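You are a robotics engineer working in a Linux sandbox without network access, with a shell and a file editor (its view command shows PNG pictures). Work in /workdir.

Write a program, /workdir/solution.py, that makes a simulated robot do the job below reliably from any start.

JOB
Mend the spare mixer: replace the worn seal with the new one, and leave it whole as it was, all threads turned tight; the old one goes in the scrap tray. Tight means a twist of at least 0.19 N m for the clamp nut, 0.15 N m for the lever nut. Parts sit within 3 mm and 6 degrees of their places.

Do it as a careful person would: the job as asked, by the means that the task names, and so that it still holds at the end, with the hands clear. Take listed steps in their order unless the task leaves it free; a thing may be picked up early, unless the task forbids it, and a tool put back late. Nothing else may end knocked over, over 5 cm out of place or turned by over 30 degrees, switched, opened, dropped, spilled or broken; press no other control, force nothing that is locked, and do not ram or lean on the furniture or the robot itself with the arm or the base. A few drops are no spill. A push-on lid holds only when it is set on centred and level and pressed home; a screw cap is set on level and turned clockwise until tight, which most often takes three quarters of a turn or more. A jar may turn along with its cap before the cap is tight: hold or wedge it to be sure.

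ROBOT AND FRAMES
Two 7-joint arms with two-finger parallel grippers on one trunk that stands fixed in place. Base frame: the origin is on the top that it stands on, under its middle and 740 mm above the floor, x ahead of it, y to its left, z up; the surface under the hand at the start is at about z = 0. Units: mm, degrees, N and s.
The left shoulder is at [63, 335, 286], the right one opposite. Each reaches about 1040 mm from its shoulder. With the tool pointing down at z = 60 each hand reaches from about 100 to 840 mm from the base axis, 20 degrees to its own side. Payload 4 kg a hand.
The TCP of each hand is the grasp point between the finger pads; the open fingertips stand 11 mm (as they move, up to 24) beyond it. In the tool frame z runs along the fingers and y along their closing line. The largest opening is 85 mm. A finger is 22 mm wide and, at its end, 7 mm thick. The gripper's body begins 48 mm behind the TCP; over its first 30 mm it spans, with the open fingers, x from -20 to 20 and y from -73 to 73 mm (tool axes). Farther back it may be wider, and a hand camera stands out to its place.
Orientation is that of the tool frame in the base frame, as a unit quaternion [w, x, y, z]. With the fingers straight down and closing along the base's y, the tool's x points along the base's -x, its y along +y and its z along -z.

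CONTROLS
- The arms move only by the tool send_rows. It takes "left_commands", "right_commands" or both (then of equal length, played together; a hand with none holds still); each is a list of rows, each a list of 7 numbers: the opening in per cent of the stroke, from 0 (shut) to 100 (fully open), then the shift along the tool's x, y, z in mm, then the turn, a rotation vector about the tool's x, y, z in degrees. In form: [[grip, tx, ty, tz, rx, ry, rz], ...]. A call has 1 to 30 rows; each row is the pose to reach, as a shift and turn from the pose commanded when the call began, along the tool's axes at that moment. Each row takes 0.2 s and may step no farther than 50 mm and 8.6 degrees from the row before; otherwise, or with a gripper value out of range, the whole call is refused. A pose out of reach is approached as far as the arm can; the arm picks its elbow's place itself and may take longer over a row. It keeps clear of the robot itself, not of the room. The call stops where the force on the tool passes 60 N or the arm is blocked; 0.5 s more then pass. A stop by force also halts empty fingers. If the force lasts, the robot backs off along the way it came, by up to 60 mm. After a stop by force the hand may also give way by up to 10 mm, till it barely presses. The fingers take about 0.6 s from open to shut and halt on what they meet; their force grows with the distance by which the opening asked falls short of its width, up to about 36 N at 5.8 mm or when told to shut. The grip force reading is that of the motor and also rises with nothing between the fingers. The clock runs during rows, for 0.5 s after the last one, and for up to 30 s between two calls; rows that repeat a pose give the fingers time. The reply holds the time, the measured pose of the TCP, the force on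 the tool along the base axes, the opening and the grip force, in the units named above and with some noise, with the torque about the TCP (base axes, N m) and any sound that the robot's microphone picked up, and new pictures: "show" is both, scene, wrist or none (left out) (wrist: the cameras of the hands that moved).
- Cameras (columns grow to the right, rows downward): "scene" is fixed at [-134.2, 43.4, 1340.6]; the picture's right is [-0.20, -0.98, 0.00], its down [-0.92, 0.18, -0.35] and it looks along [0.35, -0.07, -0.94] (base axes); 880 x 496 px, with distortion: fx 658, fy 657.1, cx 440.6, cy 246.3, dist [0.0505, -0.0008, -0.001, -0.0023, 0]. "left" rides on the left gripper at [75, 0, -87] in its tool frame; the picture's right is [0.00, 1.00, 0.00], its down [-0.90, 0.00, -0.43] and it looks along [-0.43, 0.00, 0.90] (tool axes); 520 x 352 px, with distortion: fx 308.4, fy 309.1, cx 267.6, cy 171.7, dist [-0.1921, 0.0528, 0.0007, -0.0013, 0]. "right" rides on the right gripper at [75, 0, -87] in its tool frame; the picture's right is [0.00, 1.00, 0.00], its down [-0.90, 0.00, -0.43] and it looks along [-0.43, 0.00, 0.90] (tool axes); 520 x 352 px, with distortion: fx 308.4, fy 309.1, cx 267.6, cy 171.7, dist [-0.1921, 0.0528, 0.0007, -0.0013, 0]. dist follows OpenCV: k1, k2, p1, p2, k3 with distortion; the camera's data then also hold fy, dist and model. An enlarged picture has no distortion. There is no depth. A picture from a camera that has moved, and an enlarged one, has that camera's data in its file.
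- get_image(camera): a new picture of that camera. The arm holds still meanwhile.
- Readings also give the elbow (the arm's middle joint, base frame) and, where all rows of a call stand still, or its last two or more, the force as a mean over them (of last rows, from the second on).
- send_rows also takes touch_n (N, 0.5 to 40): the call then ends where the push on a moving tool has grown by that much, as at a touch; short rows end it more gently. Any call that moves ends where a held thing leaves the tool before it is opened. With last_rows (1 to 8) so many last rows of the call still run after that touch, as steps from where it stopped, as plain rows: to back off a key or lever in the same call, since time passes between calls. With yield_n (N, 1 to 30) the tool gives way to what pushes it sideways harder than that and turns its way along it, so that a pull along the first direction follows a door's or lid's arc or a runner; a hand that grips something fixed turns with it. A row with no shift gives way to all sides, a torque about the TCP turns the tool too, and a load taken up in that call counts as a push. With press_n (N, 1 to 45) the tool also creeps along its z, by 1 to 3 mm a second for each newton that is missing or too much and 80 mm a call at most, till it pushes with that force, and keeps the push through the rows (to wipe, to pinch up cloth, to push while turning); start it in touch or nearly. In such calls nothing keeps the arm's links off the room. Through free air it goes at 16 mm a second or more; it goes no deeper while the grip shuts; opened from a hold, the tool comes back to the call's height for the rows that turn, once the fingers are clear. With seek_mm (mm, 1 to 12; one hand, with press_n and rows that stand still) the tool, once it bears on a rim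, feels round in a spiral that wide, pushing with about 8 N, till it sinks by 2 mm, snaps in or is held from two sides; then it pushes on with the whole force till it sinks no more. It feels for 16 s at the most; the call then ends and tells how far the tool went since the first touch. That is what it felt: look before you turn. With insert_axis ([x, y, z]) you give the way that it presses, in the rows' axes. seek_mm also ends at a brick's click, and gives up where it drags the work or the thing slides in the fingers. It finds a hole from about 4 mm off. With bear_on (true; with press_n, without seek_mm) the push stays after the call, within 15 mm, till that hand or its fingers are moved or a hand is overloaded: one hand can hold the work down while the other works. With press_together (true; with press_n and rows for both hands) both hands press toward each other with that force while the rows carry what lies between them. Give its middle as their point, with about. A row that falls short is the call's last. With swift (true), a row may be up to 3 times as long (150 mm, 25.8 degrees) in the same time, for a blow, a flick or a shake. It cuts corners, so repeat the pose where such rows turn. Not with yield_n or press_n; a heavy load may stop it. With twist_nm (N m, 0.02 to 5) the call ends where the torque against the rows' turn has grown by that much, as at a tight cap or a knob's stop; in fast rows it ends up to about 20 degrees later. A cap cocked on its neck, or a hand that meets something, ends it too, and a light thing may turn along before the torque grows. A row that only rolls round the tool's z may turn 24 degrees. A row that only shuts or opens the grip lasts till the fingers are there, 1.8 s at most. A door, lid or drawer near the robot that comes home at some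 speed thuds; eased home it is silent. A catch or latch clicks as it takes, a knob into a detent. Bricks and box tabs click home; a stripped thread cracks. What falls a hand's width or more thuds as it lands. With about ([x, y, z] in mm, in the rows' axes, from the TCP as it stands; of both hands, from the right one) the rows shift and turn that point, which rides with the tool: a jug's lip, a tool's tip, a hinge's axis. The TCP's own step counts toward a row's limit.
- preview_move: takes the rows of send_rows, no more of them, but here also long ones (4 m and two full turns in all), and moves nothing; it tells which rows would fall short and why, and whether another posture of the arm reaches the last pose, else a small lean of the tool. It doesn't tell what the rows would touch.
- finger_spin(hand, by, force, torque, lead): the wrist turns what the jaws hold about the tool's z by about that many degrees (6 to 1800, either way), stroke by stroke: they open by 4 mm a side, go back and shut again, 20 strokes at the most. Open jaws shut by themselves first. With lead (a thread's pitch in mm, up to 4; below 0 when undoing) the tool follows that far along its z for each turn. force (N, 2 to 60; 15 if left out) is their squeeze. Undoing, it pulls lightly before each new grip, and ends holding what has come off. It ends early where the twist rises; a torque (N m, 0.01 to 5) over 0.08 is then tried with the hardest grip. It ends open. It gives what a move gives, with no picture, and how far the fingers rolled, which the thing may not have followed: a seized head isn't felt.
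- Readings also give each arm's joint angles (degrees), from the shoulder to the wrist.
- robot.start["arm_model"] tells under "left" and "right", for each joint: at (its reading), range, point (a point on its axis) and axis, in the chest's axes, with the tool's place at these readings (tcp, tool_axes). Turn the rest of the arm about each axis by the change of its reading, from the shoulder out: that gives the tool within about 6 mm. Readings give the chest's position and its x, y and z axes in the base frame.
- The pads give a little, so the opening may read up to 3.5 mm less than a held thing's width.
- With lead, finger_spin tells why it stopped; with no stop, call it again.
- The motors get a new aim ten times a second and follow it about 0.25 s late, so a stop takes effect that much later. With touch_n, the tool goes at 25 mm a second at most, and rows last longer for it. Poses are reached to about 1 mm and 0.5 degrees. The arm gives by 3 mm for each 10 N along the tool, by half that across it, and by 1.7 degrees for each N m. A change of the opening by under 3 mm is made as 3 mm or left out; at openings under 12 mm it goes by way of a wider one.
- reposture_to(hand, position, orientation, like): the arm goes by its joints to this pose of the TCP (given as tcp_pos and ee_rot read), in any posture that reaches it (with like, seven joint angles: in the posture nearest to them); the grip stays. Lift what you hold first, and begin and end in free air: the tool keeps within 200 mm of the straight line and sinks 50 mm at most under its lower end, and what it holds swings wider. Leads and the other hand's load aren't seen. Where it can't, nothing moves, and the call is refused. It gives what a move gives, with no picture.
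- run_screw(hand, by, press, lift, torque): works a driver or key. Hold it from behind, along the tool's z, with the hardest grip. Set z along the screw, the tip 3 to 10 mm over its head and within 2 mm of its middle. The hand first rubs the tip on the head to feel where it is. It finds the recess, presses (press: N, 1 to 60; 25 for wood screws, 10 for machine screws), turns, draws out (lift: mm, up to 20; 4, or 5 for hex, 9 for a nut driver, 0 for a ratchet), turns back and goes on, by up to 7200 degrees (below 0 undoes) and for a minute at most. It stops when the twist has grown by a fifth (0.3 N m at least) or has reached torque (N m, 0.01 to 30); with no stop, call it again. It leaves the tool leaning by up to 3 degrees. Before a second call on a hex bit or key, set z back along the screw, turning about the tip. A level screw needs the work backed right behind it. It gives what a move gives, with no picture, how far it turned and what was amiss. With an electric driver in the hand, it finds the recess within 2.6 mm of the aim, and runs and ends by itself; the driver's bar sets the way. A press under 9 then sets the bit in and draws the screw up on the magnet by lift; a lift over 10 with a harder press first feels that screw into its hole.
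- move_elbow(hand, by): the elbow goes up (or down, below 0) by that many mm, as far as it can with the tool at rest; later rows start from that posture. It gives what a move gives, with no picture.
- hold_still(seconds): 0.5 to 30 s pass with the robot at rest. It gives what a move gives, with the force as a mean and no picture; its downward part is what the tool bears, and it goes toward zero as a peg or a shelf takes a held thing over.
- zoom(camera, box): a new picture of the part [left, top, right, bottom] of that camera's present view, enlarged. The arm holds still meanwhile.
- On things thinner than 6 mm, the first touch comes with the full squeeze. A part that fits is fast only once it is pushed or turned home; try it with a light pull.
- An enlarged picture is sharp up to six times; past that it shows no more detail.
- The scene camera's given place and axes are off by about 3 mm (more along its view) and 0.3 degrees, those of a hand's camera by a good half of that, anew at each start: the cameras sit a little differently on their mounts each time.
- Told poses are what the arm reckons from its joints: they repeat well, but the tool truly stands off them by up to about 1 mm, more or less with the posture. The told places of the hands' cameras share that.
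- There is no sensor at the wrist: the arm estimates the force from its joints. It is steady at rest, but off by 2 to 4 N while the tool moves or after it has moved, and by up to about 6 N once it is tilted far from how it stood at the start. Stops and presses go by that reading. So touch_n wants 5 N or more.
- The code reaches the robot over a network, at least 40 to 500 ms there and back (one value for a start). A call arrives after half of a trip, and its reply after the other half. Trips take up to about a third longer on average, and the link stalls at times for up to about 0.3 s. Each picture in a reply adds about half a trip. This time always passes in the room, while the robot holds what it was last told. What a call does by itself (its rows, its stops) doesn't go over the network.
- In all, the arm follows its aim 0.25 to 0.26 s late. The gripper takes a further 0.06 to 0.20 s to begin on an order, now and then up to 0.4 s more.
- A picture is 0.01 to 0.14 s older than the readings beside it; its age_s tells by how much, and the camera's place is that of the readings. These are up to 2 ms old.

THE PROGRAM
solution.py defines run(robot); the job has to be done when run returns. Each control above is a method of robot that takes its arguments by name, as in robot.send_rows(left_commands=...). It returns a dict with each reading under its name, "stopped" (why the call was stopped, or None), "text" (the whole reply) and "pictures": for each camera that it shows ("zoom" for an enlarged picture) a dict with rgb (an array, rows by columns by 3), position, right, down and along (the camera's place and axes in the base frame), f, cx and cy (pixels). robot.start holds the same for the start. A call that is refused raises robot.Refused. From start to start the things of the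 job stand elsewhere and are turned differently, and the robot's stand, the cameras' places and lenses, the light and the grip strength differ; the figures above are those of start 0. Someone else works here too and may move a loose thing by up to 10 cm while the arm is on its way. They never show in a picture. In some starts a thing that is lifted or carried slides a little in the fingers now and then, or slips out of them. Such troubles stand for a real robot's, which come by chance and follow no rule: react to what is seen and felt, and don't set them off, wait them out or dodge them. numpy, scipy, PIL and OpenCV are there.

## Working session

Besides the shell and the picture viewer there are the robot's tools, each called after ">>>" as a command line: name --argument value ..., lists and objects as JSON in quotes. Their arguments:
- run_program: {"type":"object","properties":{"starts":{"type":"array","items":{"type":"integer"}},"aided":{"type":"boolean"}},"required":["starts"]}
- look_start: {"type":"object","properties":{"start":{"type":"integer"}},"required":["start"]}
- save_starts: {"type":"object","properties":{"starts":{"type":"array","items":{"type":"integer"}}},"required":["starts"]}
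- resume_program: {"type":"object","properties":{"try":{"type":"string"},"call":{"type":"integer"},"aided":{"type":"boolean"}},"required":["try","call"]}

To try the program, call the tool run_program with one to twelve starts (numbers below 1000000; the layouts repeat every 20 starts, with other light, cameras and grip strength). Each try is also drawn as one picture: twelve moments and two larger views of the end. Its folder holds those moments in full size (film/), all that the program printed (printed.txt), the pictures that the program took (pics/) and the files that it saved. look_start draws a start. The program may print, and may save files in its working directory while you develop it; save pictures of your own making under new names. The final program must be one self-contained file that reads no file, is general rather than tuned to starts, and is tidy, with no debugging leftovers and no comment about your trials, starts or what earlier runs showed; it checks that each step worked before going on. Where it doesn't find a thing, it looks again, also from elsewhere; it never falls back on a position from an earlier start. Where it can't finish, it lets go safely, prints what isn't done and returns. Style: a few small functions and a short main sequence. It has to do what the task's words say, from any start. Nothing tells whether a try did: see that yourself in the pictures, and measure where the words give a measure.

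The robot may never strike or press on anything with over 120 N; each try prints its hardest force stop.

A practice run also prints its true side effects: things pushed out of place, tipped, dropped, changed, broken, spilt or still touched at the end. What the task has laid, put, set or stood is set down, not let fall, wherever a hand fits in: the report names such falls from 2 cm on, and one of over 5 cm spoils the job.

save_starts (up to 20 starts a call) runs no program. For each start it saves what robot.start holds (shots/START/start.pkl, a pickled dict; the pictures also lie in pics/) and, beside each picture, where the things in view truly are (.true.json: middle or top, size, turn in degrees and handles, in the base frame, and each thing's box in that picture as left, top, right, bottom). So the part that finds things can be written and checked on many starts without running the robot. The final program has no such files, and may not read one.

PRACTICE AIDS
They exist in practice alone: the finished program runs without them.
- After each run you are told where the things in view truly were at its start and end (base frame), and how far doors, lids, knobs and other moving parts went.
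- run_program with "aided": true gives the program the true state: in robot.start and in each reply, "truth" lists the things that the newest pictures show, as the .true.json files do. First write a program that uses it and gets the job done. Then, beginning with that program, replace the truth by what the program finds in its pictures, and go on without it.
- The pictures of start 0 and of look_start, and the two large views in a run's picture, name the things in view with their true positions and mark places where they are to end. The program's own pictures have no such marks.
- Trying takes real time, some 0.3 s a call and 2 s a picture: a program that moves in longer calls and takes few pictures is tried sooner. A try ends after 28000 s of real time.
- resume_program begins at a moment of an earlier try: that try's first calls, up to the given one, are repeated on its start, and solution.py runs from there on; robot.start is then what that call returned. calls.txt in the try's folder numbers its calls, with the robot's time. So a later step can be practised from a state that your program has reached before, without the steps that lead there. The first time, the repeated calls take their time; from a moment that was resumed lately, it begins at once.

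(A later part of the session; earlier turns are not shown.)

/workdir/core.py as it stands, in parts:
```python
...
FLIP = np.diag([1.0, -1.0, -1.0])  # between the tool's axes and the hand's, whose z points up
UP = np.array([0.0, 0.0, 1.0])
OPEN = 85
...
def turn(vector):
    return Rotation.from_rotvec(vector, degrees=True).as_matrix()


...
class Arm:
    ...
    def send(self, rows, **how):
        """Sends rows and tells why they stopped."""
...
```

```bash
cd /workdir; sed -n 381,720p core.py
```

```text
    def lean(self, about_x=0, about_y=0):
        """Sets the lean that the hand takes on over the next stretch."""
        self.level = np.array([about_x, about_y, 0.0])
        return self

    @property
    def place(self):
        place, axes = self.measured()
        return place + axes @ self.offset

    def easy(self, place):
        """The heading that leaves the wrist in the middle of its range."""
        return bearing(place[:2] - self.shoulder[:2])

    def detour(self, xy):
        """The place halfway to another, moved out where that keeps the elbow from swinging over the shoulder."""
        ends = np.array([self.place[:2], xy[:2]]) - self.shoulder[:2]
        reach = min(360, *np.linalg.norm(ends, axis=1))
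        return self.shoulder[:2] + ends.mean(0) * max(1, reach / np.linalg.norm(ends.mean(0)))

    def can_swing(self, places, heading):
        """Whether the wrist stays neither too near to the shoulder nor too far while the hand swings at these places."""
        wrists = [places + 330 * turn(lean * unit(heading + 90)) @ UP for lean in (0, *LEANS)]
        return (abs(np.linalg.norm(wrists - self.shoulder, axis=2) - 475) < 210).all(0)

    def to(self, xy=None, z=None, heading=None, width=None, pace=35, roll=23):
        _, place, heading0, lean0 = self.path[-1]
        start = place + turn(heading0 * UP) @ turn(lean0) @ self.offset
        goal = np.array([*(start if xy is None else xy)[:2], start[2] if z is None else z])
        swing = 0 if heading is None else heading - heading0
        self.width = self.width if width is None else min(width, OPEN)
        if self.level.any() or np.linalg.norm(goal - start) > 0.015 * abs(swing):
            roll = min(roll, 7.4)  # only a pure roll may be fast
        count = int(np.ceil(max(1, np.linalg.norm(goal - start) / pace, abs(swing) / roll,
                                np.linalg.norm(self.level - lean0) / 4)))
        for share in np.arange(1, count + 1) / count:
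            way, lean = heading0 + share * swing, lean0 + share * (self.level - lean0)
            place = start + share * (goal - start) - turn(way * UP) @ turn(lean) @ self.offset
            self.path.append((self.width, place, way, lean))
        return self

    def send(self, rows, **how):
        """Sends rows and tells why they stopped."""
        self.reply = self.robot.send_rows(**{f"{self.side}_commands": rows}, show="none", **how)
        self.snapped |= "snap" in self.reply["text"].partition("heard:")[2].partition("\n")[0]
        if self.holding and "held thing" in (self.reply["stopped"] or ""):
            self.believe(*self.measured(), self.easy(self.place))
            self.let_go()
            raise Trouble("it slipped out of the fingers")
        return self.reply["stopped"]

    def run(self, **limits):
        """Drives the planned way. Tells whether a touch or a twist ended it early."""
        ahead, self.path = self.path[1:], self.path[:1]
        while ahead:
            _, origin, heading0, lean0 = self.path[0]
            steps, ahead = ahead[:30], ahead[30:]
            tool = turn(heading0 * UP) @ turn(lean0) @ FLIP
            rolling = np.abs(np.diff([heading0] + [step[2] for step in steps])).max() > 7.5
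            rows = []
            for width, place, heading, lean in steps:
                spin = Rotation.from_matrix(tool.T @ turn(heading * UP) @ turn(lean) @ FLIP).as_rotvec(degrees=True)
                if rolling or abs(heading - heading0) > 175:
                    spin = (heading0 - heading) * UP
                rows.append([float(v) for v in (100 * width / OPEN, *((place - origin) @ tool), *spin)])
            stopped = self.send(rows, **limits)
            if stopped or np.linalg.norm(self.measured()[0] - place) > 15:
                self.believe(*self.measured(), self.easy(place))
                if not (stopped and limits):
                    raise Trouble(f"the {self.side} arm did not get there: {stopped or 'it fell short'}")
                return True
            axes = tool @ turn(spin) @ FLIP
            far = np.linalg.norm(place - origin) > 10 or abs(heading - heading0) > 30
            if far and not limits and (self.width or self.holding):  # in free air, mend the drift of the summed steps
                seen, seen_axes = self.measured()
                place, axes = (place + seen) / 2, Rotation.from_matrix([axes, seen_axes]).mean().as_matrix()
            self.believe(place, axes, heading)
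        return False

    def lower(self, xy, z, force=7):
        """Feels its way down to a height, or to what bears it before that. Gives the height that it has reached."""
        for _ in range(6):
            before = self.place[2]
            if not self.to(xy, z, pace=5).run(touch_n=force) or before - self.place[2] < 1.5:
                break
        return self.place[2]

    def seek(self, reach):
        """Feels round for the hole under the held part and pushes the part in."""
        self.send([[0] * 7] * 8, press_n=10, seek_mm=reach)
        self.believe(*self.measured(), self.heading)

    def rise(self, z):
        """Goes straight up to a height, and only then rights the empty hand."""
        if self.place[2] < z - 3:
            self.to(z=z, pace=20)
        return self if self.holding else self.unlean()

    def unlean(self):
        if self.level.any():
            self.lean().to().run()
        return self

    def straighten(self, place):
        """Goes by the joints to a place in free air, elbow up and wrist in the middle of its range."""
        self.rise(300).run()
        heading = self.easy(np.array(place))
        x, y, z, w = Rotation.from_matrix(turn(heading * UP) @ FLIP).as_quat()
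        self.reply = self.robot.reposture_to(
            hand=self.side, position=[float(v) for v in place], orientation=[float(v) for v in (w, x, y, z)],
            like=[float(-self.sign * heading), 30, 0, 90, 0, 60, 0])
        self.believe(*self.measured(), heading)

    def look(self, point=None, half=45):
        """A picture from the hand's camera: all of it, or enlarged to `half` mm about a point."""
        place, axes = self.measured()
        if point is None:
            return View(self.robot.get_image(camera=self.side)["pictures"][self.side], axes @ self.mount)
        told = self.picture
        sight = self.start[0] + self.start[1] @ axes.T @ (point - place) - told["position"]
        x, y, depth = (sight @ told[name] for name in ("right", "down", "along"))
        rows, columns = told["rgb"].shape[:2]
        size = np.clip(half * told["f"] / depth, 30, rows / 2) * np.array([columns / rows, 1])
        middle = np.clip(np.array([x, y]) * told["f"] / depth + [told["cx"], told["cy"]], size, [columns, rows] - size)
        box = [int(v) for v in (*(middle - size), *(middle + size))]
        return View(self.robot.zoom(camera=self.side, box=box)["pictures"]["zoom"], axes @ self.mount)


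def hand_round(part):
    """Discs (x, y, radius, bottom) for a part and the open hand round it."""
    jaw = part.width / 2 + 8
    discs = [(0, side * y, radius, part.grip + z) for side in (1, -1)
             for y, radius, z in ((jaw + 3, 11, -fingertips(part.width)), (jaw + 18, 18, 15), (55, 22, 48))]
    discs += [(0, 0, part.width / 2, 0), (0, 0, 45, part.grip + 48), (75, 0, 32, part.grip + 62)]
    return discs + [(-x, 0, 12, 0) for x in (40, 60, 80) if part is LEVER]


def gaps(discs, places, heading, obstacles):
    """The gap between the obstacles (x, y, radius, top) and a hand made of discs, at each of the places."""
    least = np.full(len(places), np.inf)
    for x, y, radius, bottom in discs:
        centres = places + x * unit(heading) + y * unit(heading + 90)
        gap = cdist(centres[:, :2], obstacles[:, :2]) - obstacles[:, 2] - radius
        gap[obstacles[:, 3] + 5 < centres[:, 2:] + bottom] = np.inf
        least = np.minimum(least, gap.min(1))
    return least


# ---------------------------------------------------------------- the job

RESTS = {"left": (400, 450, 380), "right": (300, -620, 380)}
LOOKOUTS = [RESTS["left"], (330, -130, 360), (430, 100, 330), (430, 300, 330),
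            (370, -210, 330), (250, -30, 330), (260, -220, 340)]
SWEEP = [(0, 0, 60, 0), (-52, 0, 70, 22), (-100, 0, 48, 22), (-175, 0, 52, 60), (-268, 0, 70, 105),
         (40, 0, 70, 50), (115, 0, 38, 30)]


class Job:
    def __init__(self, robot):
        self.robot = robot
        self.left, self.right = Arm(robot, "left"), Arm(robot, "right")
        self.arm = self.left
        self.axes = {}     # the mixer's axis, as each arm reckons it
        self.spout = 0     # the direction of the spout and the lever
        self.stack = [BOSS, WORN_SEAL, CARTRIDGE, RING, CLAMP_NUT, COVER, LEVER, LEVER_NUT]  # what is on the mixer
        self.loose = {}    # the poses of the things on the table
        self.stand = None  # the new seal's pose on its stand
        self.fallen = []   # the parts that have fallen at some time
        self.views = []    # the views from the lookouts at the start
        self.bare = []     # the places where the table was bare at the start
        self.clutter = []  # discs (x, y, radius, top) for all else that is on the table
        self.held_yaw = 0  # the held part's yaw against the hand's heading

    @property
    def axis(self):
        return self.axes[self.arm.side]

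    @property
    def top(self):
        return max([part.seat + part.height for part in self.stack]
                   + [pose[2] + part.height for part, pose in self.loose.items()])

    @property
    def base(self):
        """The uppermost part on the mixer that sits without play."""
        return [part for part in self.stack if part not in (RING, LEVER)][-1]

    def seat(self, part):
        return np.array([*self.axis, part.seat, self.spout, 0, 0])

    # -------- getting about

    def travel(self, xy, heading=None, over=0):
        """Goes over to a place, high enough to pass the mixer and all that lies on the table."""
        arm = self.arm
        z, width = (self.top + 15, 0) if arm.holding else (self.top + 35 + over, OPEN)
        if arm.reading("joint angles")[1] < 0:
            arm.straighten((*xy[:2], 330) if apart(xy, arm.shoulder) > 400 else (*self.axis, 330))
        heading = arm.easy(xy) if heading is None else heading
        arm.rise(z)
        halfway = heading if abs(heading - arm.heading) > 60 else (heading + arm.heading) / 2
        if halfway == heading:
            arm.to(heading=heading)
        arm.to(arm.detour(xy), max(z, arm.place[2]), halfway, width).to(xy, heading=heading).to(z=z).run()

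    def use(self, arm):
        """Sends the other arm to its rest and brings this one in."""
        if arm is not self.arm:
            self.arm.straighten(RESTS[self.arm.side])
            arm.straighten((*self.axis, 330))
            self.axes.setdefault(arm.side, self.axis)
            self.arm = arm
        if not arm.mount.any():
            self.calibrate(self.base, self.axis)

    def arm_for(self, place):
        return min(self.left, self.right, key=lambda arm: max(200, abs(apart(place, arm.shoulder) - 500)))

    def obstacles(self, without=None):
        """Discs (x, y, radius, top) for all that a hand has to stay clear of."""
        tray = self.loose[TRAY]
        discs = [(0, 0, 150, 1000), (*self.axis, 30, self.top), (*self.axis, 75, 45), (*self.stand[:2], 40, 12)]
        discs += [(*(self.axis + d * unit(self.spout)[:2]), 12, 75) for d in range(40, 121, 20)]
        discs += [(*(tray[:3] + x * unit(tray[3]) + y * unit(tray[3] + 90))[:2], 28, 26)
                  for x in (-42, 0, 42) for y in (-24, 24)]
        return np.array(discs + self.footprints(TRAY, without) + self.clutter)

    def footprints(self, *without):
        """Discs for the loose parts."""
        return [(*(pose[:2] + d * unit(pose[3])[:2]), 12 if d else part.width / 2 + 3, pose[2] + part.height + 10)
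                for part, pose in self.loose.items() if part not in without
                for d in ((0, 30, 45, 60, 80) if part is LEVER else (0,))]

    # -------- finding things

    def overlook(self, lookout):
        """The left hand's view from a lookout, or the scene camera's while that hand is at its rest."""
        self.left.straighten(lookout)
        if lookout is RESTS["left"]:
            return View(self.robot.get_image(camera="scene")["pictures"]["scene"], 0)
        self.left.to(lookout, lookout[2], min(-45, self.left.heading), OPEN).run()
        return self.left.look()

    def survey(self):
        """Finds the mixer, the new seal, the tray and the bare table."""
        self.right.straighten(RESTS["right"])
        self.views, found = [self.overlook(LOOKOUTS[0])], {}
        for lookout in LOOKOUTS[1:]:
            if len(self.views) > 3 and len(found) == 3:
                break
            self.views.append(self.overlook(lookout))
            for part, z in ((MIXER_TOP, MIXER_TOP.seat), (NEW_SEAL, STAND_TOP), (TRAY, 0)):
                pose = None if part in found else self.spot(self.views[-1], part, [350, 0, z, 0, 0, 0], 350)
                if pose is not None:
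                    found[part] = pose
        for part in (MIXER_TOP, NEW_SEAL, TRAY):
            if part not in found:
                raise Trouble(f"the {part.name} was not found")
        self.calibrate(LEVER_NUT, found.pop(MIXER_TOP)[:2])
        self.spout = self.inspect(LEVER, 180)[3]
        self.loose, self.stand = found, found[NEW_SEAL]
        self.bare, borders = bare_table(self.views[1:])
        known = self.obstacles()
        self.clutter += [(*xy, -10, 280) for xy in borders[(cdist(borders, known[:, :2]) > known[:, 2] + 35).all(1)]]

    def spot(self, view, part, guess, reach):
        """Seeks a part in a wide view and checks it in an enlarged one."""
        for score, pose in view.find(part, guess, [reach, reach, 0, 180, 0, 0], tries=8)[:3]:
            if score > 0.3 and part is not TRAY:
                score, pose = self.close_up(part, pose).find(part, pose, [5, 5, 0, 20, 0, 0])[0]
            if score > 0.45:
                return pose

    def close_up(self, part, pose):
        return self.arm.look(pose[:3] + 0.7 * part.height * UP, max(32, 0.7 * part.height, 1.1 * part.width))

    def calibrate(self, part, guess):
        """Looks at a part on the mixer from three sides, which gives the mixer's axis and the camera's true place."""
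        arm, sides, seen = self.arm, [], []
        self.travel(guess)
        for swing in (-110, 0, 110):
            arm.to(guess, self.top + 43).to(heading=arm.easy(guess) + swing).run()
            view = arm.look(np.array([*guess, part.seat + 0.7 * part.height]), max(0.7 * part.width + 12, part.height / 2))
            score, pose = view.find(part, [*guess, part.seat, self.spout, 0, 0], [10, 10, 6, 30, 0, 0])[0]
            if score < 0.4:
                raise Trouble(f"the {part.name} is not where it seemed to be")
            sides.append(np.c_[np.eye(3, 2), -arm.measured()[1]])
            seen.append(pose[:3] - part.seat * UP)
        fit = np.linalg.lstsq(np.vstack(sides), np.hstack(seen), rcond=None)[0]
        self.axes[arm.side], arm.mount = fit[:2], arm.mount + fit[2:]

    def inspect(self, part, yaws=30):
        """The pose of a part on the mixer. Looks from other sides too, where it doesn't show."""
        arm, seat = self.arm, self.seat(part)
        for swing in (0, 50, -50):
            arm.rise(self.top + 40).to(seat, self.top + 40).to(heading=arm.easy(seat) + swing, width=OPEN).run()
            score, pose = self.close_up(part, seat).find(part, seat, [3, 3, 8, yaws, 0, 0])[0]
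            if score > 0.35:
                return pose
        if part is self.stack[-1]:
            self.stack.pop()
        raise Trouble(f"the {part.name} is not seen on the mixer")

    def locate(self, part):
        """Finds a thing on the table anew, from over its last known place or else from around that."""
        last = self.loose[part]
        for shift in [np.zeros(3)] + [70 * unit(a) for a in (0, 120, 240)]:
            heading = self.arm.easy(last)
            self.travel(last[:3] + 30 * unit(heading) + shift, heading)
            view = self.arm.look()
            for reach in (10, 130):
                pose = self.spot(view, part, last, reach)
                if pose is not None:
                    pose[3] = last[3] + wrap(pose[3] - last[3], part.period or 360)
                    last[:] = pose
                    return last
        if part is not TRAY:
            del self.loose[part]
        raise Trouble(f"the {part.name} was not found again")

    def measure_hold(self, part):
        """Sees how the part sits in the fingers, and has the arm steer by its foot. Tells whether it was seen."""
        arm = self.arm
        guess = [0, 0, arm.offset[2], self.held_yaw, 0, 0]
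        view = arm.look(arm.place + 0.6 * part.height * UP, max(0.7 * part.width + 4, 0.55 * part.height))
        view = view.within(*arm.measured())
        soft = part.outline is SEAL
        shapes = [squashed(part, self.held_yaw, share) for share in (1, 0.97, 0.95, 0.93)] if soft else [part]
        reach = [8, 2.4, min(12, part.height - 5), 10, 4.9 if soft else 0.4, 15]
        score, pose, shape = max(((*view.find(shape, guess, reach)[0], shape) for shape in shapes), key=lambda fit: fit[0])
        if score < 0.35:
            return False
        if abs(pose[2] - guess[2]) < 2.5 and abs(pose[5]) < 2.5:  # it has not slid, so its height is known
            pose = view.find(shape, [*pose[:2], guess[2], *pose[3:5], 0], [3, 1, 0, 2, 1, 0])[0][1]
        arm.lean(*-pose[4:]).hold(pose[:3])
        self.held_yaw = view.find(STEM, pose, [2, 2, 0, 15, 0, 0])[0][1][3] if part is CARTRIDGE else pose[3]
        return True

    # -------- handling
```

```bash
cd /workdir; sed -n 721,1100p core.py
```

```text
    def close_on(self, part, foot, yaw):
        arm = self.arm
        arm.to(width=0).run()
        if abs(arm.reading("opening") - part.width + 1) > 3.5:
            raise Trouble(f"the fingers did not get the {part.name}")
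        place, axes = arm.measured()
        self.held_yaw = wrap(yaw - arm.heading)
        arm.hold((0, 0, (foot - place[2]) / axes[2, 2]))

    def release(self):
        self.arm.let_go()
        self.arm.to(width=self.arm.reading("opening") + 14).run()

    def reach_down(self, part, pose, heading):
        """Lowers the open fingers round a part, along its axis."""
        arm, axis = self.arm, axes_of(pose)[:, 2]
        above, grip = pose[:3] + (part.height + 30) * axis, pose[:3] + part.grip * axis
        arm.to(above, heading=heading, width=part.width + 14).run()
        arm.lean(*np.degrees(np.arcsin([-axis @ unit(heading + 90), axis @ unit(heading)])))
        arm.to(above, above[2]).run()
        if arm.lower(grip, grip[2]) > grip[2] + 3:
            raise Trouble(f"the fingers do not get down round the {part.name}")

    def take_off(self, part):
        """Takes a part off the mixer."""
        arm = self.arm
        self.travel(self.axis)
        yaw = self.inspect(part)[3]
        heading = arm.easy(self.axis) - stroke(part) / 2
        if part.flats:
            heading += wrap(yaw + 180 - heading, 360 if part is LEVER else part.flats)
        self.reach_down(part, self.seat(part), heading)
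        if part.pitch:
            self.unscrew(part)
        self.close_on(part, arm.place[2] - part.grip if part.pitch else part.seat, yaw + stroke(part))
        self.stack.pop()
        arm.to(z=arm.place[2] + 20, pace=4).run()

    def unscrew(self, part):
        """Undoes a nut stroke by stroke, till a light pull lifts it."""
        arm, start, z = self.arm, self.arm.heading, part.seat + part.grip
        for count in range(1, 20):
            z = min(z + part.pitch * stroke(part) / 360, part.seat + part.grip + part.pitch * part.turns)
            arm.to(width=0).to(self.axis, z, start + stroke(part)).run()
            if count * stroke(part) > 360 * part.turns + 60 and not arm.to(z=z + 8, pace=4).run(touch_n=7):
                return
            arm.to(self.axis, z, width=part.width + 14).to(heading=start).run()
        raise Trouble(f"the {part.name} does not come off")

    def pick(self, part):
        """Picks a loose part up, from the side that leaves the fingers most room."""
        self.use(self.arm_for(self.loose[part]))
        arm, pose = self.arm, self.locate(part)
        easy, step = arm.easy(pose), 360 if part is LEVER else part.flats or 15
        ways = easy + wrap(pose[3] + 180 + np.arange(0, 360, step) - easy)
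        room = [gaps(hand_round(part), pose[None, :3], way, self.obstacles(without=part))[0] for way in ways]
        heading = ways[np.argmax(np.minimum(room, 20) - abs(ways - easy) / 15)]
        self.travel(pose, heading)
        arm.to(z=pose[2] + max(part.height + 40, part.grip + 30)).run()
        score, seen = self.close_up(part, pose).find(part, pose, [8, 8, 0, 10, 0, 0])[0]
        if score < 0.35:
            raise Trouble(f"the {part.name} is no longer there")
        self.reach_down(part, seen, heading)
        self.close_on(part, *pose[2:4])
        del self.loose[part]
        arm.to(z=pose[2] + 30, pace=10).unlean()

    def set_down(self, part, place, heading):
        """Carries the held part to a place on the table or in the tray and sets it down by touch."""
        arm = self.arm
        self.travel(place, heading)
        arm.to(place, TALLEST + 10).run()
        seen = part.pivot or self.measure_hold(part)
        arm.to(place, TALLEST + 8, heading).run()
        if arm.lower(place, place[2] - 8) > place[2] + 10 and seen:
            self.clutter.append((*place[:2], part.width / 2, arm.place[2]))
            raise Trouble(f"something is in the way of the {part.name}")
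        pose = np.array([*arm.place[:2], place[2], arm.heading + self.held_yaw, 0, 0])
        self.release()
        if not seen:
            raise Trouble(f"the {part.name} was not seen in the fingers")
        self.loose[part] = pose

    def park(self, part):
        """Sets the held part on bare table, in easy reach and with room to work on it."""
        arm, obstacles, choices = self.arm, self.obstacles(), []
        ahead, aside = (self.bare[:, :2] - self.axis).T
        places = self.bare[(aside > 60) & (ahead < np.where(aside > 300, 250, 100))]
        reach = cdist(places[:, :2], [arm.shoulder[:2]])[:, 0]
        for heading in range(-160, 161, 10):
            twist = abs(heading - bearing((places - arm.shoulder).T))
            able = (twist < 100) & (arm.can_swing(places, heading) if part.pivot else abs(reach - 475) < 145)
            gap = gaps(SWEEP if part.pivot else hand_round(part), places[able], heading, obstacles)
            merit = np.minimum(gap, 18) - twist[able] / 10 - cdist(places[able, :2], [self.axis])[:, 0] / 25
            merit += np.minimum(reach[able], 360) / 4
            choices += [(value, place, heading) for value, place in zip(merit[gap > 0], places[able][gap > 0])]
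        if not choices:
            raise Trouble(f"there is no room for the {part.name}")
        self.set_down(part, *max(choices, key=lambda choice: choice[0])[1:])

    def scrap(self, part):
        """Lays the held part in the tray and makes sure that it lies there."""
        tray = self.locate(TRAY)
        easy = self.arm.easy(tray)
        self.set_down(part, np.array([*tray[:2], TRAY_FLOOR]), easy + wrap(tray[3] + 90 - easy, 180))
        if apart(self.locate(TRAY), self.locate(part)) > 22:
            raise Trouble(f"the {part.name} is not in the tray")

    def put_on(self, part):
        """Sets the held part onto the mixer, by sight and then by touch, and makes it fast."""
        arm, base, easy = self.arm, self.base, self.arm.easy(self.axis)
        heading = easy + stroke(part) / 2
        if part.period and not part.pitch:
            heading += wrap(self.spout - self.held_yaw - easy, 180 if part is NEW_SEAL else 360)
        self.travel(self.axis - (part.width / 2 + 25) * unit(heading)[:2], heading)
        if not self.measure_hold(part):
            raise Trouble(f"the {part.name} is not seen in the fingers")
        score, aim = self.close_up(base, self.seat(base)).find(base, self.seat(base), [5, 5, 0, 30, 0, 0])[0]
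        aim = aim if score > 0.35 else self.axis
        arm.to(aim, self.top + 12, heading, pace=10).run()
        if not self.slide_on(part, aim):
            if part is CARTRIDGE and part in self.fallen:  # its stem tells its turn only to a quarter
                self.held_yaw += 90
            raise Trouble(f"the {part.name} does not go on")
        self.stack.append(part)
        self.screw_on(part) if part.pitch else self.release()
        if part is COVER:
            self.press_home(part)
        if self.inspect(part)[2] > part.seat + 3.5 and part.pitch:
            raise Trouble(f"the {part.name} stands too high")

    def slide_on(self, part, aim):
        """Lowers the held part to where it rests on the mixer, feeling round where it catches. Tells whether it is on."""
        arm, rest = self.arm, part.seat + part.pitch * part.turns
        arm.snapped = False
        arm.lower(aim, rest - 8, 8)
        for reach in (5, 7, 0):
            if arm.place[2] > rest + 2:
                self.measure_hold(part)
            if arm.place[2] < rest + 2.5 + 3 * (part is COVER):
                return True
            if reach:
                arm.seek(reach)
        return False

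    def press_home(self, part):
        """Presses a part into its snap with the fingertips."""
        arm, width = self.arm, 0.55 * part.width
        z = part.seat + part.height + fingertips(width)
        arm.rise(z + 10).to(self.axis).to(width=width).run()
        for force in (30, 42):
            if not arm.snapped:
                arm.to(self.axis, z + 6).run()
                arm.to(z=z - 25, pace=2).run(touch_n=force)
        if not arm.snapped:
            raise Trouble(f"the {part.name} does not snap home")

    def screw_on(self, part):
        """Runs a nut down stroke by stroke and turns it tight."""
        arm, start = self.arm, self.arm.heading
        z = part.seat + part.pitch * part.turns
        for count in range(int(np.ceil((part.turns + 0.5) * 360 / stroke(part)))):
            if count:
                self.release()
                arm.unlean().to(self.axis, z + part.grip, start).run()
                self.close_on(part, z, 0)
            z = max(part.seat, z - part.pitch * stroke(part) / 360)
            if arm.to(None, z - 0.5, start - stroke(part), roll=15).run(twist_nm=0.5):
                break
        arm.let_go()
        for _ in range(4):
            arm.reply = self.robot.finger_spin(hand=arm.side, by=180 * part.turns, force=60, lead=part.pitch, torque=part.tight)
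            arm.width = arm.reading("opening")
            arm.believe(*arm.measured(), arm.heading)
            if "torque asked" in (arm.reply["stopped"] or ""):
                return
        raise Trouble(f"the {part.name} does not get tight")

    # -------- after a fall

    def recover(self, part):
        """Finds a part that has gone astray and stands it upright."""
        self.fallen.append(part)
        shape = self.search(part)
        for _ in range(3):
            if shape in FALLEN.get(part, ()):
                shape = self.identify(part, self.erect(part, shape))
        if shape is not part:
            raise Trouble(f"the {part.name} was not stood upright")

    def search(self, part):
        """Looks wherever the table has changed since the start, and on the mixer. Gives the shape that was found."""
        for lookout, before in zip(LOOKOUTS, self.views):
            self.use(self.left)
            known = self.footprints(TRAY) + [(*self.axis, 30, 185), (*self.stand[:2], 18, 25)]
            known += [(*(self.axis + d * unit(self.spout)[:2]), 12, 180) for d in (35, 50, 65, 80)]
            for place in changes(before, self.overlook(lookout), known)[:3] + [None]:
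                shape = self.identify(part, place) if place is not None else self.identify_on_mixer(part)
                if shape:
                    return shape
        raise Trouble(f"the {part.name} is nowhere to be seen")

    def from_two_sides(self, point, half, over):
        views = []
        for swing in (-60, 60):
            self.travel(point, self.arm.easy(point) + swing, over)
            views.append(self.arm.look(point, half))
        return Stereo(views)

    def identify(self, part, place):
        """Notes a part that is near a place on the table, whichever way up, and gives its shape."""
        if not 250 < apart(place, self.arm_for(place).shoulder) < 760:
            return None
        self.use(self.arm_for(place))
        reach = 60 if part is LEVER else 35
        view = self.from_two_sides(place + 15 * UP, reach + 45, 0)
        for z, rise in ((2, 2.9), (16, 12)):
            fits = [(*fit, shape) for shape in (part, *FALLEN.get(part, ()))
                    for fit in view.find(shape, [*place[:2], z, 0, 0, 0], [reach, reach, rise, 180, 3, 3])
                    if all(apart(fit[1], other) > 15 for other in self.footprints(TRAY))]
            score, pose, shape = max(fits, key=lambda fit: fit[0], default=(0, None, None))
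            if score > 0.45:
                self.loose[shape] = pose * [1, 1, 1, 1, 0, 0]
                return shape

    def identify_on_mixer(self, part):
        """Notes a part that has dropped onto the mixer, into its place or askew."""
        low, high = part.seat - 1, self.stack[-1].seat + self.stack[-1].height + 10
        view = self.from_two_sides(np.array([*self.axis, (low + high + part.height) / 2]), 30 + 0.6 * part.height, part.height)
        rest = part.seat + part.pitch * part.turns
        seated = view.find(part, [*self.axis, rest, self.spout, 0, 0], [2, 2, 2, 180, 3, 3])[0]
        askew = view.find(part, [*self.axis, (low + high) / 2, 0, 0, 0], [25, 25, (high - low) / 2, 180, 35, 35], tries=12)[0]
        if max(seated[0], askew[0]) < 0.45:
            return None
        if seated[0] > askew[0] - 0.03 and (part is not LEVER or abs(wrap(seated[1][3] - self.spout)) < 20):
            self.stack.append(part)
        else:
            self.loose[part] = askew[1]
        return part

    def erect(self, part, shape):
        """Carries a fallen part to a free place and stands it up there. Gives that place."""
        self.pick(shape)
        self.park(shape)
        place, lying_shape = self.loose.pop(shape)[:3], FALLEN[part][0]
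        leans = LEANS if shape is not lying_shape or abs(self.held_yaw) > 90 else LEANS[::-1]
        if shape is not lying_shape:
            self.tip(shape, place, leans)
            place = place + (part.height - 2 * shape.pivot[0]) * unit(self.arm.heading)
        self.tip(lying_shape, place, leans)
        return place

    def tip(self, shape, place, leans):
        """Leans the open hand round a fallen part, grips it and swings it through a quarter turn."""
        arm, (before, after) = self.arm, shape.pivot
        arm.offset = (before - shape.grip) * UP
        arm.lean(0, leans[0]).to(place, before + 1, width=shape.width + 14).run()
        self.close_on(shape, before, 0)
        arm.to(z=65, pace=10).lean(0, leans[1]).to().run()
        arm.lower(place, after - 8)
        self.release()

    # -------- the steps

    def move(self, part, deliver):
        """Takes a part from wherever it is and delivers it. After a mishap it begins anew."""
        for _ in range(6):
            try:
                if self.arm.holding:
                    self.park(part)
                if part not in self.stack and part not in self.loose:
                    self.recover(part)
                self.take_off(part) if part in self.stack else self.pick(part)
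                return deliver(part)
            except (Trouble, self.robot.Refused) as trouble:
                print(f"{part.name}: {trouble}")
                self.back_off(part)
        raise Trouble(f"the {part.name} could not be handled")

    def back_off(self, part):
        """Goes straight up, with the part if that is in the fingers and free."""
        arm = self.arm
        arm.path = arm.path[:1]
        self.loose = {thing: pose for thing, pose in self.loose.items() if not thing.pivot}
        if not arm.width and (part in self.stack or not arm.holding):
            self.release()
        arm.to(z=arm.place[2] + 20, pace=4).rise(self.top + 60).run()


def run(robot):
    job = Job(robot)
    upper = [LEVER_NUT, LEVER, COVER, CLAMP_NUT, RING, CARTRIDGE]
    steps = [(part, job.park) for part in upper] + [(WORN_SEAL, job.scrap)]
    steps += [(part, job.put_on) for part in [NEW_SEAL] + upper[::-1]]
    job.survey()
    for part, deliver in steps:
        job.move(part, deliver)
    job.arm.rise(320).run()
```

```bash
cd /workdir; cat mk.sh; cat sum.sh; cat dev/hook.py; cat dev/x_drop.py; cat dev/mock.py; ls dev runs
```

```text
#!/bin/sh
# mk.sh [final | RUNDIR "STEP" [extra.py]]
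cd /workdir
if [ "$1" = final ]; then cp core.py solution.py; else cat core.py dev/hook.py > solution.py; fi
if [ -n "$2" ]; then f=$(ls runs/$1/state/*" $2.pkl" | head -1); echo "resume from: $f"; echo "_RESUME = '$(base64 -w0 "$f")'" >> solution.py; fi
if [ -n "$3" ]; then cat $3 >> solution.py; fi
python3 -c "import ast;ast.parse(open('solution.py').read())"
#!/bin/sh
cd /workdir; date; for d in runs/$1*; do echo $d $(grep "^==" $d/log.txt | tail -1) $(grep "^END" $d/log.txt | cut -c1-10) seeks $(grep -c "seek_mm" $d/log.txt); grep -E "^SAY|^[A-Za-z.]*(Error|Trouble|Refused|Slipped)" $d/log.txt | cut -c1-200; done


# ================================================================ dev hook
import zlib as _zl, base64 as _b64, os as _os, pickle as _pk, time as _time, traceback as _tb, sys as _sys
np.set_printoptions(precision=1, suppress=True, linewidth=220)
_LOG = open('log.txt', 'a'); _TR = {}; _S = dict(n=0, t=0, pic=None, seen=set(), job=None)
_NAMES = {'lever': 'mixer lever', 'cover': 'chrome cover', 'cartridge': 'mixer cartridge', 'mixer': 'lever nut'}
def _dump(rec, tag=''):
    _os.makedirs('rec', exist_ok=True); _pk.dump(rec, open(f"rec/{tag}{rec['n']:03d}.pkl", 'wb'))
def _log(*a): print(*a, file=_LOG, flush=True)
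def _who():
    f = _sys._getframe(2)
    while f and not isinstance(f.f_locals.get('self'), Job): f = f.f_back
    return f.f_code.co_name if f else '?'
def print(*a, **k):
    import builtins
    builtins.print(*a, **k)
    if not k: _log('SAY', *a)
def _true(name):
    t = _TR.get(_NAMES.get(name, name))
    if not t: return None
    c = np.array(t['centre'], float); yaw = t['yaw'] + 270
    if name == 'lever': c[:2] -= 33.5 * unit(yaw)[:2]
    return np.array([c[0], c[1], c[2] - t['size'][2] / 2, yaw, t['tilt']])
def _inject(name, k):
    """_S['drop'] = number of held, free rows still to go before the fingers let go"""
    job = _S['job']
    if name != 'send_rows' or _S.get('drop') is None or not job.arm.holding or len(k) > 2: return False
    if _sys._getframe(4).f_code.co_name in ('close_on', 'unscrew', 'screw_on', 'release', 'tip'): return False
    key = f'{job.arm.side}_commands'; rows = k[key]
    if _S['drop'] >= len(rows): _S['drop'] -= len(rows); return False
    i = _S.pop('drop'); w = (job.arm.reading('opening') + 5) / 0.85
    k[key] = rows[:i] + [[w] + row[1:] for row in rows[i:i + 2]]
    return True
class _Robot:
    def __init__(s, r): s.r = r; s.start = r.start; s.Refused = r.Refused; s.note(r.start)
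    def note(s, r):
        for t in r.get('truth') or []:
            if 'centre' in t: _TR[t['name']] = t
    def __getattr__(s, name):
        def call(**k):
            fake = _inject(name, k)
            r = getattr(s.r, name)(**k)
            if fake: r = dict(r, stopped='INJECTED: the held thing left the tool')
            _S['n'] += 1; s.note(r); _S['t'] = r.get('time_s', _S['t'])
            h = k.get('hand') or k.get('camera') or ('left' if 'left_commands' in k else 'right')
            extra = [l for l in r['text'].split('\n') if not l.startswith(('left_', 'right_', 'chest', 'time_s', 'stopped in', 'stops so', 'camera', 'picture'))]
            extra = [l for l in extra if l.startswith('heard') or name == 'finger_spin' or 'seek_mm' in k or l[:40] not in _S['seen']]
            _S['seen'].update(l[:40] for l in extra)
            if name in ('get_image', 'zoom'):
                _S['pic'] = dict(n=_S['n'], pic=list(r['pictures'].values())[0], truth=dict(_TR), finds=[], seen=[t['name'] for t in r.get('truth') or []])
                arm = _S['job'].arm; _S['pic'].update(hand=arm.measured(), mount=arm.measured()[1] @ arm.mount * (h != 'scene'), who=_who()); _dump(_S['pic'])
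            elif name != 'preview_move':
                lim = {a: b for a, b in k.items() if a not in ('left_commands', 'right_commands', 'show', 'hand', 'position', 'orientation', 'like')}
                _log(f"[{_S['n']}] t={_S['t']} {_who()} {h[0]} {name if name != 'send_rows' else ''}{lim or ''} p={r[h + '_tcp_pos']} F={r[h + '_ft_force']} Mz={r[h + '_moment'][2]} w={r[h + '_opening']} gf={r[h + '_finger_force']} j={[int(v) for v in r[h + '_joint angles']]} {('STOP ' + r['stopped'][:90]) if r['stopped'] else ''}")
            for l in extra: _log('   >>', l[:300])
            return r
        return call
_find = View.find; _init = View.__init__
def _init2(self, *a): _init(self, *a); self.n = _S['n']
View.__init__ = _init2
def _shape(part): return next((k + 1 for p in FALLEN for k, q in enumerate(FALLEN[p]) if q is part), 0)
def _find2(self, part, guess, reach, tries=3):
    t = _time.time(); fits = _find(self, part, guess, reach, tries); score, pose = fits[0]
    f = _sys._getframe(1)
    while f.f_code.co_name.startswith('<'): f = f.f_back
    who = f.f_code.co_name; rec = _S['pic']; arm = _S['job'].arm; world = pose.copy()
    if who == 'measure_hold':
        p, H = arm.measured(); world[:3] = p + H @ pose[:3]; world[3] += bearing(H[:, 0])
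    tr = _true(part.name); err = ''
    if tr is not None: err = f"err={world[:3] - tr[:3]} {wrap(world[3] - tr[3], part.period) if part.period else 0:.1f} tilt={tr[4]}"
    _log(f"  FIND {rec['n']} {who} {part.name}{'/%d' % _shape(part) if part.pivot else ''} {[round(float(f[0]), 2) for f in fits[:3]]} {pose} {err} {_time.time() - t:.1f}s")
    k = dict(who=who, part=part.name, shape=_shape(part), guess=guess, reach=reach, tries=tries, fits=fits, true=tr, hand=arm.measured(), mount=arm.mount, side=arm.side)
    k.update(dict(views=[v.n for v in self.views]) if isinstance(self, Stereo) else dict(eye=self.eye, axes=self.axes))
    rec['finds'].append(k); _dump(rec)
    return fits
View.find = _find2
_changes = changes
def changes(before, after, known):
    out = _changes(before, after, known); t = _TR.get(_NAMES.get(_S['part'], _S['part']), {})
    _log('  CHANGES', [p[:2] for p in out[:5]], 'true', t.get('centre'), 'tilt', t.get('tilt'))
    _dump(dict(n=after.n, before=before.n, known=known, part=_S['part'], true=t), 'c')
    return out
def _parts(): return {p.name: p for p in globals().values() if isinstance(p, Part)}
def _pack(v):
    if isinstance(v, Part): return ('PART', v.name)
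    if isinstance(v, Arm): return ('ARM', v.side)
    if isinstance(v, View): return ('VIEW', dict(rgb=v.rgb, lens=v.lens, axes=v.axes, eye=v.eye, n=v.n, slope=np.zeros(v.slope.shape, bool)))
    if isinstance(v, dict): return ('DICT', [(_pack(a), _pack(b)) for a, b in v.items()])
    if isinstance(v, list): return [_pack(x) for x in v]
    return v
def _unpack(v, job):
    if isinstance(v, tuple) and len(v) == 2 and isinstance(v[0], str):
        if v[0] == 'PART': return _parts()[v[1]]
        if v[0] == 'VIEW':
            view = View.__new__(View); vars(view).update(v[1]); return view
        if v[0] == 'ARM': return getattr(job, v[1])
        if v[0] == 'DICT': return {_unpack(a, job): _unpack(b, job) for a, b in v[1]}
    if isinstance(v, list): return [_unpack(x, job) for x in v]
    return v
def _save(job, key):
    st = dict(key=key, n=_S['n'], t=_S['t'], truth=dict(_TR), job={k: _pack(v) for k, v in vars(job).items() if k not in ('robot', 'left', 'right')}, arms={})
    for a in (job.left, job.right):
        d = {k: _pack(v) for k, v in vars(a).items() if k not in ('robot', 'reply', 'picture')}
        d['reply'] = {k: v for k, v in a.reply.items() if k not in ('pictures', 'truth', 'arm_model')}
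        d['picture'] = dict(a.picture, rgb=np.zeros(a.picture['rgb'].shape, np.uint8)); st['arms'][a.side] = d
    _os.makedirs('state', exist_ok=True); open(f"state/{_S['n']:03d} {key}.pkl", 'wb').write(_zl.compress(_pk.dumps(st)))
def _restore(job, st):
    _S['n'], _S['t'] = st['n'], st['t']; _TR.update(st['truth'])
    for k, v in st['job'].items(): setattr(job, k, _unpack(v, job))
    for side, d in st['arms'].items():
        for k, v in d.items(): setattr(getattr(job, side), k, v if k in ('reply', 'picture') else _unpack(v, job))
def _trace(name):
    f = getattr(Job, name)
    def g(self, *a, **k):
        _S['job'] = self; key = ' '.join([name, *(getattr(x, 'name', getattr(x, '__name__', '')) for x in a)]).strip(); top = not _S.get('depth')
        if top and _S.get('resume'):
            if key != _S['resume']['key']: return
            _restore(self, _S.pop('resume'))
        if top: _save(self, key)
        if name == 'move': _S['part'] = a[0].name
        if name == 'recover': _save(self, key)
        _log('==', key, f"t={_S['t']} call={_S['n']}"); _S['depth'] = _S.get('depth', 0) + 1
        try: r = f(self, *a, **k)
        finally: _S['depth'] -= 1
        if name == 'calibrate': _log('  CAL', self.arm.side, self.axis, self.arm.mount)
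        return r
    g.__name__ = name; setattr(Job, name, g)
for _n in ('survey', 'calibrate', 'move', 'take_off', 'park', 'scrap', 'pick', 'put_on', 'screw_on', 'back_off', 'recover', 'identify', 'identify_on_mixer', 'erect', 'tip'):
    if hasattr(Job, _n): _trace(_n)
_run = run
def run(robot):
    if '_RESUME' in globals():
        _S['resume'] = st = _pk.loads(_zl.decompress(_b64.b64decode(_RESUME))); start = dict(robot.start)
        start.update({'arm_model': {s: {'point': np.zeros((7, 3))} for s in ('left', 'right')}, 'chest position': [0, 0, 0], 'pictures': {'left': None, 'right': None}})
    r = _Robot(robot)
    if '_RESUME' in globals(): r.start = start
    try: _run(r)
    except Exception:
        _log('FAILED', _tb.format_exc()[-900:]); print('FAILED', _tb.format_exc().strip().split('\n')[-1])
        r.get_image(camera='left'); r.get_image(camera='scene')
    _log('END', _S['t'], {n: _true(n) for n in ('lever nut', 'lever', 'cover', 'clamp nut', 'thrust ring', 'cartridge', 'new seal', 'worn seal')})

_CHANCE = {'lever nut': .3, 'lever': .1, 'cover': .5, 'clamp nut': .4, 'thrust ring': .3, 'cartridge': .5, 'worn seal': .25, 'new seal': .3}
_move = Job.move; _close_on = Job.close_on
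def _move2(self, part, deliver):
    rng = _S.setdefault('rng', np.random.default_rng(int(self.views[1].rgb.sum())))
    _S.pop('drop', None); _S['plan'] = int(rng.integers(3, 22)) if rng.random() < _CHANCE[part.name] * _SCALE else None
    return _move(self, part, deliver)
def _close_on2(self, *a):
    _close_on(self, *a)
    if _S.get('plan') is not None: _S['drop'] = _S.pop('plan'); _log('  PLAN drop after', _S['drop'])
Job.move = _move2; Job.close_on = _close_on2; _SCALE = 1.0
"""smoke test: ideal robot, vision stubbed. python3 mock.py [seed]"""
import sys,os,pickle,runpy,glob,numpy as np
from scipy.spatial.transform import Rotation as R
os.makedirs('/tmp/mock',exist_ok=True);os.chdir('/tmp/mock');os.system('rm -rf log.txt rec state')
G=runpy.run_path('/workdir/solution.py');G=G['run'].__globals__
rng=np.random.default_rng(int(sys.argv[1]) if len(sys.argv)>1 else 0)
start=pickle.load(open(sorted(glob.glob('/workdir/shots/0/start.pkl'))[0],'rb'))
def frames():
    f=sys._getframe()
    while f: yield f; f=f.f_back
def ctx(name): return next((f for f in frames() if f.f_code.co_name==name),None)
class Refused(Exception): pass
class Robot:
    Refused=Refused
    def __init__(s):
        s.start=start;s.w={'left':85,'right':85};s.t=0
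        s.p={h:np.array(start[h+'_tcp_pos'],float) for h in s.w};s.R={h:R.from_quat(np.roll(start[h+'_ee_rot'],-1)) for h in s.w}
    def reply(s,stopped=None,text='',**k):
        r=dict(stopped=stopped,text=text,time_s=round(s.t,1),**k)
        for h in s.w: r.update({h+'_tcp_pos':s.p[h].round(1).tolist(),h+'_ee_rot':np.roll(s.R[h].as_quat(),1).tolist(),h+'_opening':s.w[h],h+'_ft_force':[0,0,0],h+'_moment':[0,0,0],h+'_finger_force':0,h+'_joint angles':[0,20,0,0,0,0,0]})
        return r
    def send_rows(s,left_commands=None,right_commands=None,show=None,**k):
        h='left' if left_commands else 'right';rows=np.array(left_commands or right_commands,float);assert 1<=len(rows)<=30
        last=np.zeros(7)
        for row in rows:
            d=np.linalg.norm(row[1:4]-last[1:4]);a=np.degrees((R.from_rotvec(row[4:],degrees=True)*R.from_rotvec(last[4:],degrees=True).inv()).magnitude())
            assert 0<=row[0]<=100.001 and d<=50 and (a<=8.6 or a<=24 and abs(row[4:6]-last[4:6]).max()<1e-6),(row,last);last=row
        s.p[h]=s.p[h]+s.R[h].apply(last[1:4]);s.R[h]=s.R[h]*R.from_rotvec(last[4:],degrees=True);s.t+=0.2*len(rows)+0.6
        f=ctx('close_on');s.w[h]=last[0]*0.85 or (f.f_locals['part'].width-1 if f else s.w[h])
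        return s.reply(text='heard: snap' if ctx('press_home') else '')
    def reposture_to(s,hand,position,orientation,like):
        s.p[hand]=np.array(position);s.R[hand]=R.from_quat(np.roll(orientation,-1));s.t+=5;return s.reply()
    def finger_spin(s,**k): return s.reply('torque asked')
    def get_image(s,camera): return s.reply(pictures={camera:start['pictures'][camera]})
    def zoom(s,camera,box): return s.reply(pictures={'zoom':start['pictures'][camera]})
def find(self,part,guess,reach,tries=3):
    pose=np.array(guess,float);sc=0.8
    if ctx('survey') and reach[0]>100: pose[:2]={'mixer':(279,-120),'new seal':(215,46),'scrap tray':(349,111)}[part.name]
    if ctx('survey') and part.name=='lever': pose[3]=180
    if ctx('identify'): sc=rng.uniform(0.3,0.9)*(0.5 if part.pivot and not ctx('search') else 1);pose[3]=rng.uniform(-180,180)
    if ctx('identify_on_mixer'): sc=rng.uniform(0.5,0.9);pose[4:]=rng.uniform(-1,1,2)*reach[4]
    if ctx('measure_hold') and reach[5]: pose[4:]=rng.normal(0,[0.2,2])
    return [(sc,pose)]
G['_find' if '_find' in G else 'x']=find
if '_find' not in G or G['_find'] is not find or 'x' in G: G['View'].find=find
G['_changes' if '_changes' in G else 'changes']=lambda *a:[np.array([rng.uniform(150,400),rng.uniform(-100,300),0])][:rng.integers(0,4)]
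sys.path[:0]=['/workdir/dev'];from st import state
j=state('022_start100',1);G['bare_table']=lambda v:(j['bare'],np.array(j['clutter']))
if '_SCALE' in G: G['_S']['rng']=rng
G['run'](Robot())
dev:
__pycache__
aided.py
b1.py
core_020.py
core_021.py
core_022b.py
drops.py
e1.py
e2.py
e3.py
e4.py
ev.py
f1.py
f2.py
f3.py
geo.py
geo2.py
hold.py
hook.py
lib.py
mock.py
p.sh
p1.py
p2.py
recm.py
st.py
strokes.py
t1.py
vis.py
x_drop.py

runs:
002_start1
003_start2
004_start3
005_start0
006_start0
007_start0
008_start0
009_start0
010_start0
011_start0
012_start0
013_start0
014_start0
015_start17
015_start5
016_start17
017_start21
017_start25
017_start28
017_start30
018_start21
018_start25
018_start28
018_start30
019_start42
019_start43
020_start44
020_start45
020_start46
020_start47
020_start49
020_start51
020_start52
020_start53
021_start60
021_start61
021_start62
021_start63
021_start64
021_start66
021_start68
021_start70
021_start74
021_start75
021_start76
021_start77
022_start100
022_start101
022_start102
022_start103
022_start106
022_start108
022_start110
022_start114
023_start120
023_start121
023_start122
023_start123
023_start128
023_start134
```

```bash
cd /workdir; python3 - <<'E'
s=open('core.py').read()
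old='''            steps, ahead = ahead[:30], ahead[30:]
            tool = turn(heading0 * UP) @ turn(lean0) @ FLIP
            rolling = np.abs(np.diff([heading0] + [step[2] for step in steps])).max() > 7.5
            rows = []
            for width, place, heading, lean in steps:
                spin = Rotation.from_matrix(tool.T @ turn(heading * UP) @ turn(lean) @ FLIP).as_rotvec(degrees=True)
                if rolling or abs(heading - heading0) > 175:
                    spin = (heading0 - heading) * UP
                rows.append([float(v) for v in (100 * width / OPEN, *((place - origin) @ tool), *spin)])
            stopped = self.send(rows, **limits)
'''
new='''            tool = turn(heading0 * UP) @ turn(lean0) @ FLIP
            rolling = np.abs(np.diff([heading0] + [step[2] for step in ahead[:30]])).max() > 7.5
            rows = []
            while ahead and len(rows) < 30 and (rolling or abs(ahead[0][2] - heading0) < 175):
                width, place, heading, lean = ahead.pop(0)
                spin = Rotation.from_matrix(tool.T @ turn(heading * UP) @ turn(lean) @ FLIP).as_rotvec(degrees=True)
                spin = (heading0 - heading) * UP if rolling else spin
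                rows.append([float(v) for v in (100 * width / OPEN, *((place - origin) @ tool), *spin)])
            stopped = self.send(rows, **limits)
'''
assert old in s
open('core.py','w').write(s.replace(old,new))
E
./mk.sh "" "" dev/x_drop.py; cd dev; for i in 0 1 2 3 4 5; do (timeout 280 python3 mock.py $i 2>&1 | tail -12; tail -1 /tmp/mock/log.txt | cut -c1-100) ; done
```

```text
lever: it slipped out of the fingers
cover: it slipped out of the fingers
clamp nut: it slipped out of the fingers
worn seal: it slipped out of the fingers
END 805.6 {'lever nut': None, 'lever': None, 'cover': None, 'clamp nut': None, 'thrust ring': None, 
clamp nut: it slipped out of the fingers
thrust ring: it slipped out of the fingers
cover: it slipped out of the fingers
END 713.6 {'lever nut': None, 'lever': None, 'cover': None, 'clamp nut': None, 'thrust ring': None, 
lever nut: it slipped out of the fingers
clamp nut: it slipped out of the fingers
thrust ring: it slipped out of the fingers
worn seal: it slipped out of the fingers
new seal: it slipped out of the fingers
cartridge: it slipped out of the fingers
clamp nut: it slipped out of the fingers
cover: it slipped out of the fingers
END 982.0 {'lever nut': None, 'lever': None, 'cover': None, 'clamp nut': None, 'thrust ring': None, 
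lever nut: it slipped out of the fingers
cover: it slipped out of the fingers
END 801.4 {'lever nut': None, 'lever': None, 'cover': None, 'clamp nut': None, 'thrust ring': None, 
lever: it slipped out of the fingers
thrust ring: it slipped out of the fingers
new seal: it slipped out of the fingers
clamp nut: it slipped out of the fingers
cover: it slipped out of the fingers
END 876.4 {'lever nut': None, 'lever': None, 'cover': None, 'clamp nut': None, 'thrust ring': None, 
cover: it slipped out of the fingers
thrust ring: it slipped out of the fingers
thrust ring: the cartridge is not where it seemed to be
thrust ring: the cartridge is not where it seemed to be
END 763.8 {'lever nut': None, 'lever': None, 'cover': None, 'clamp nut': None, 'thrust ring': None, 
```

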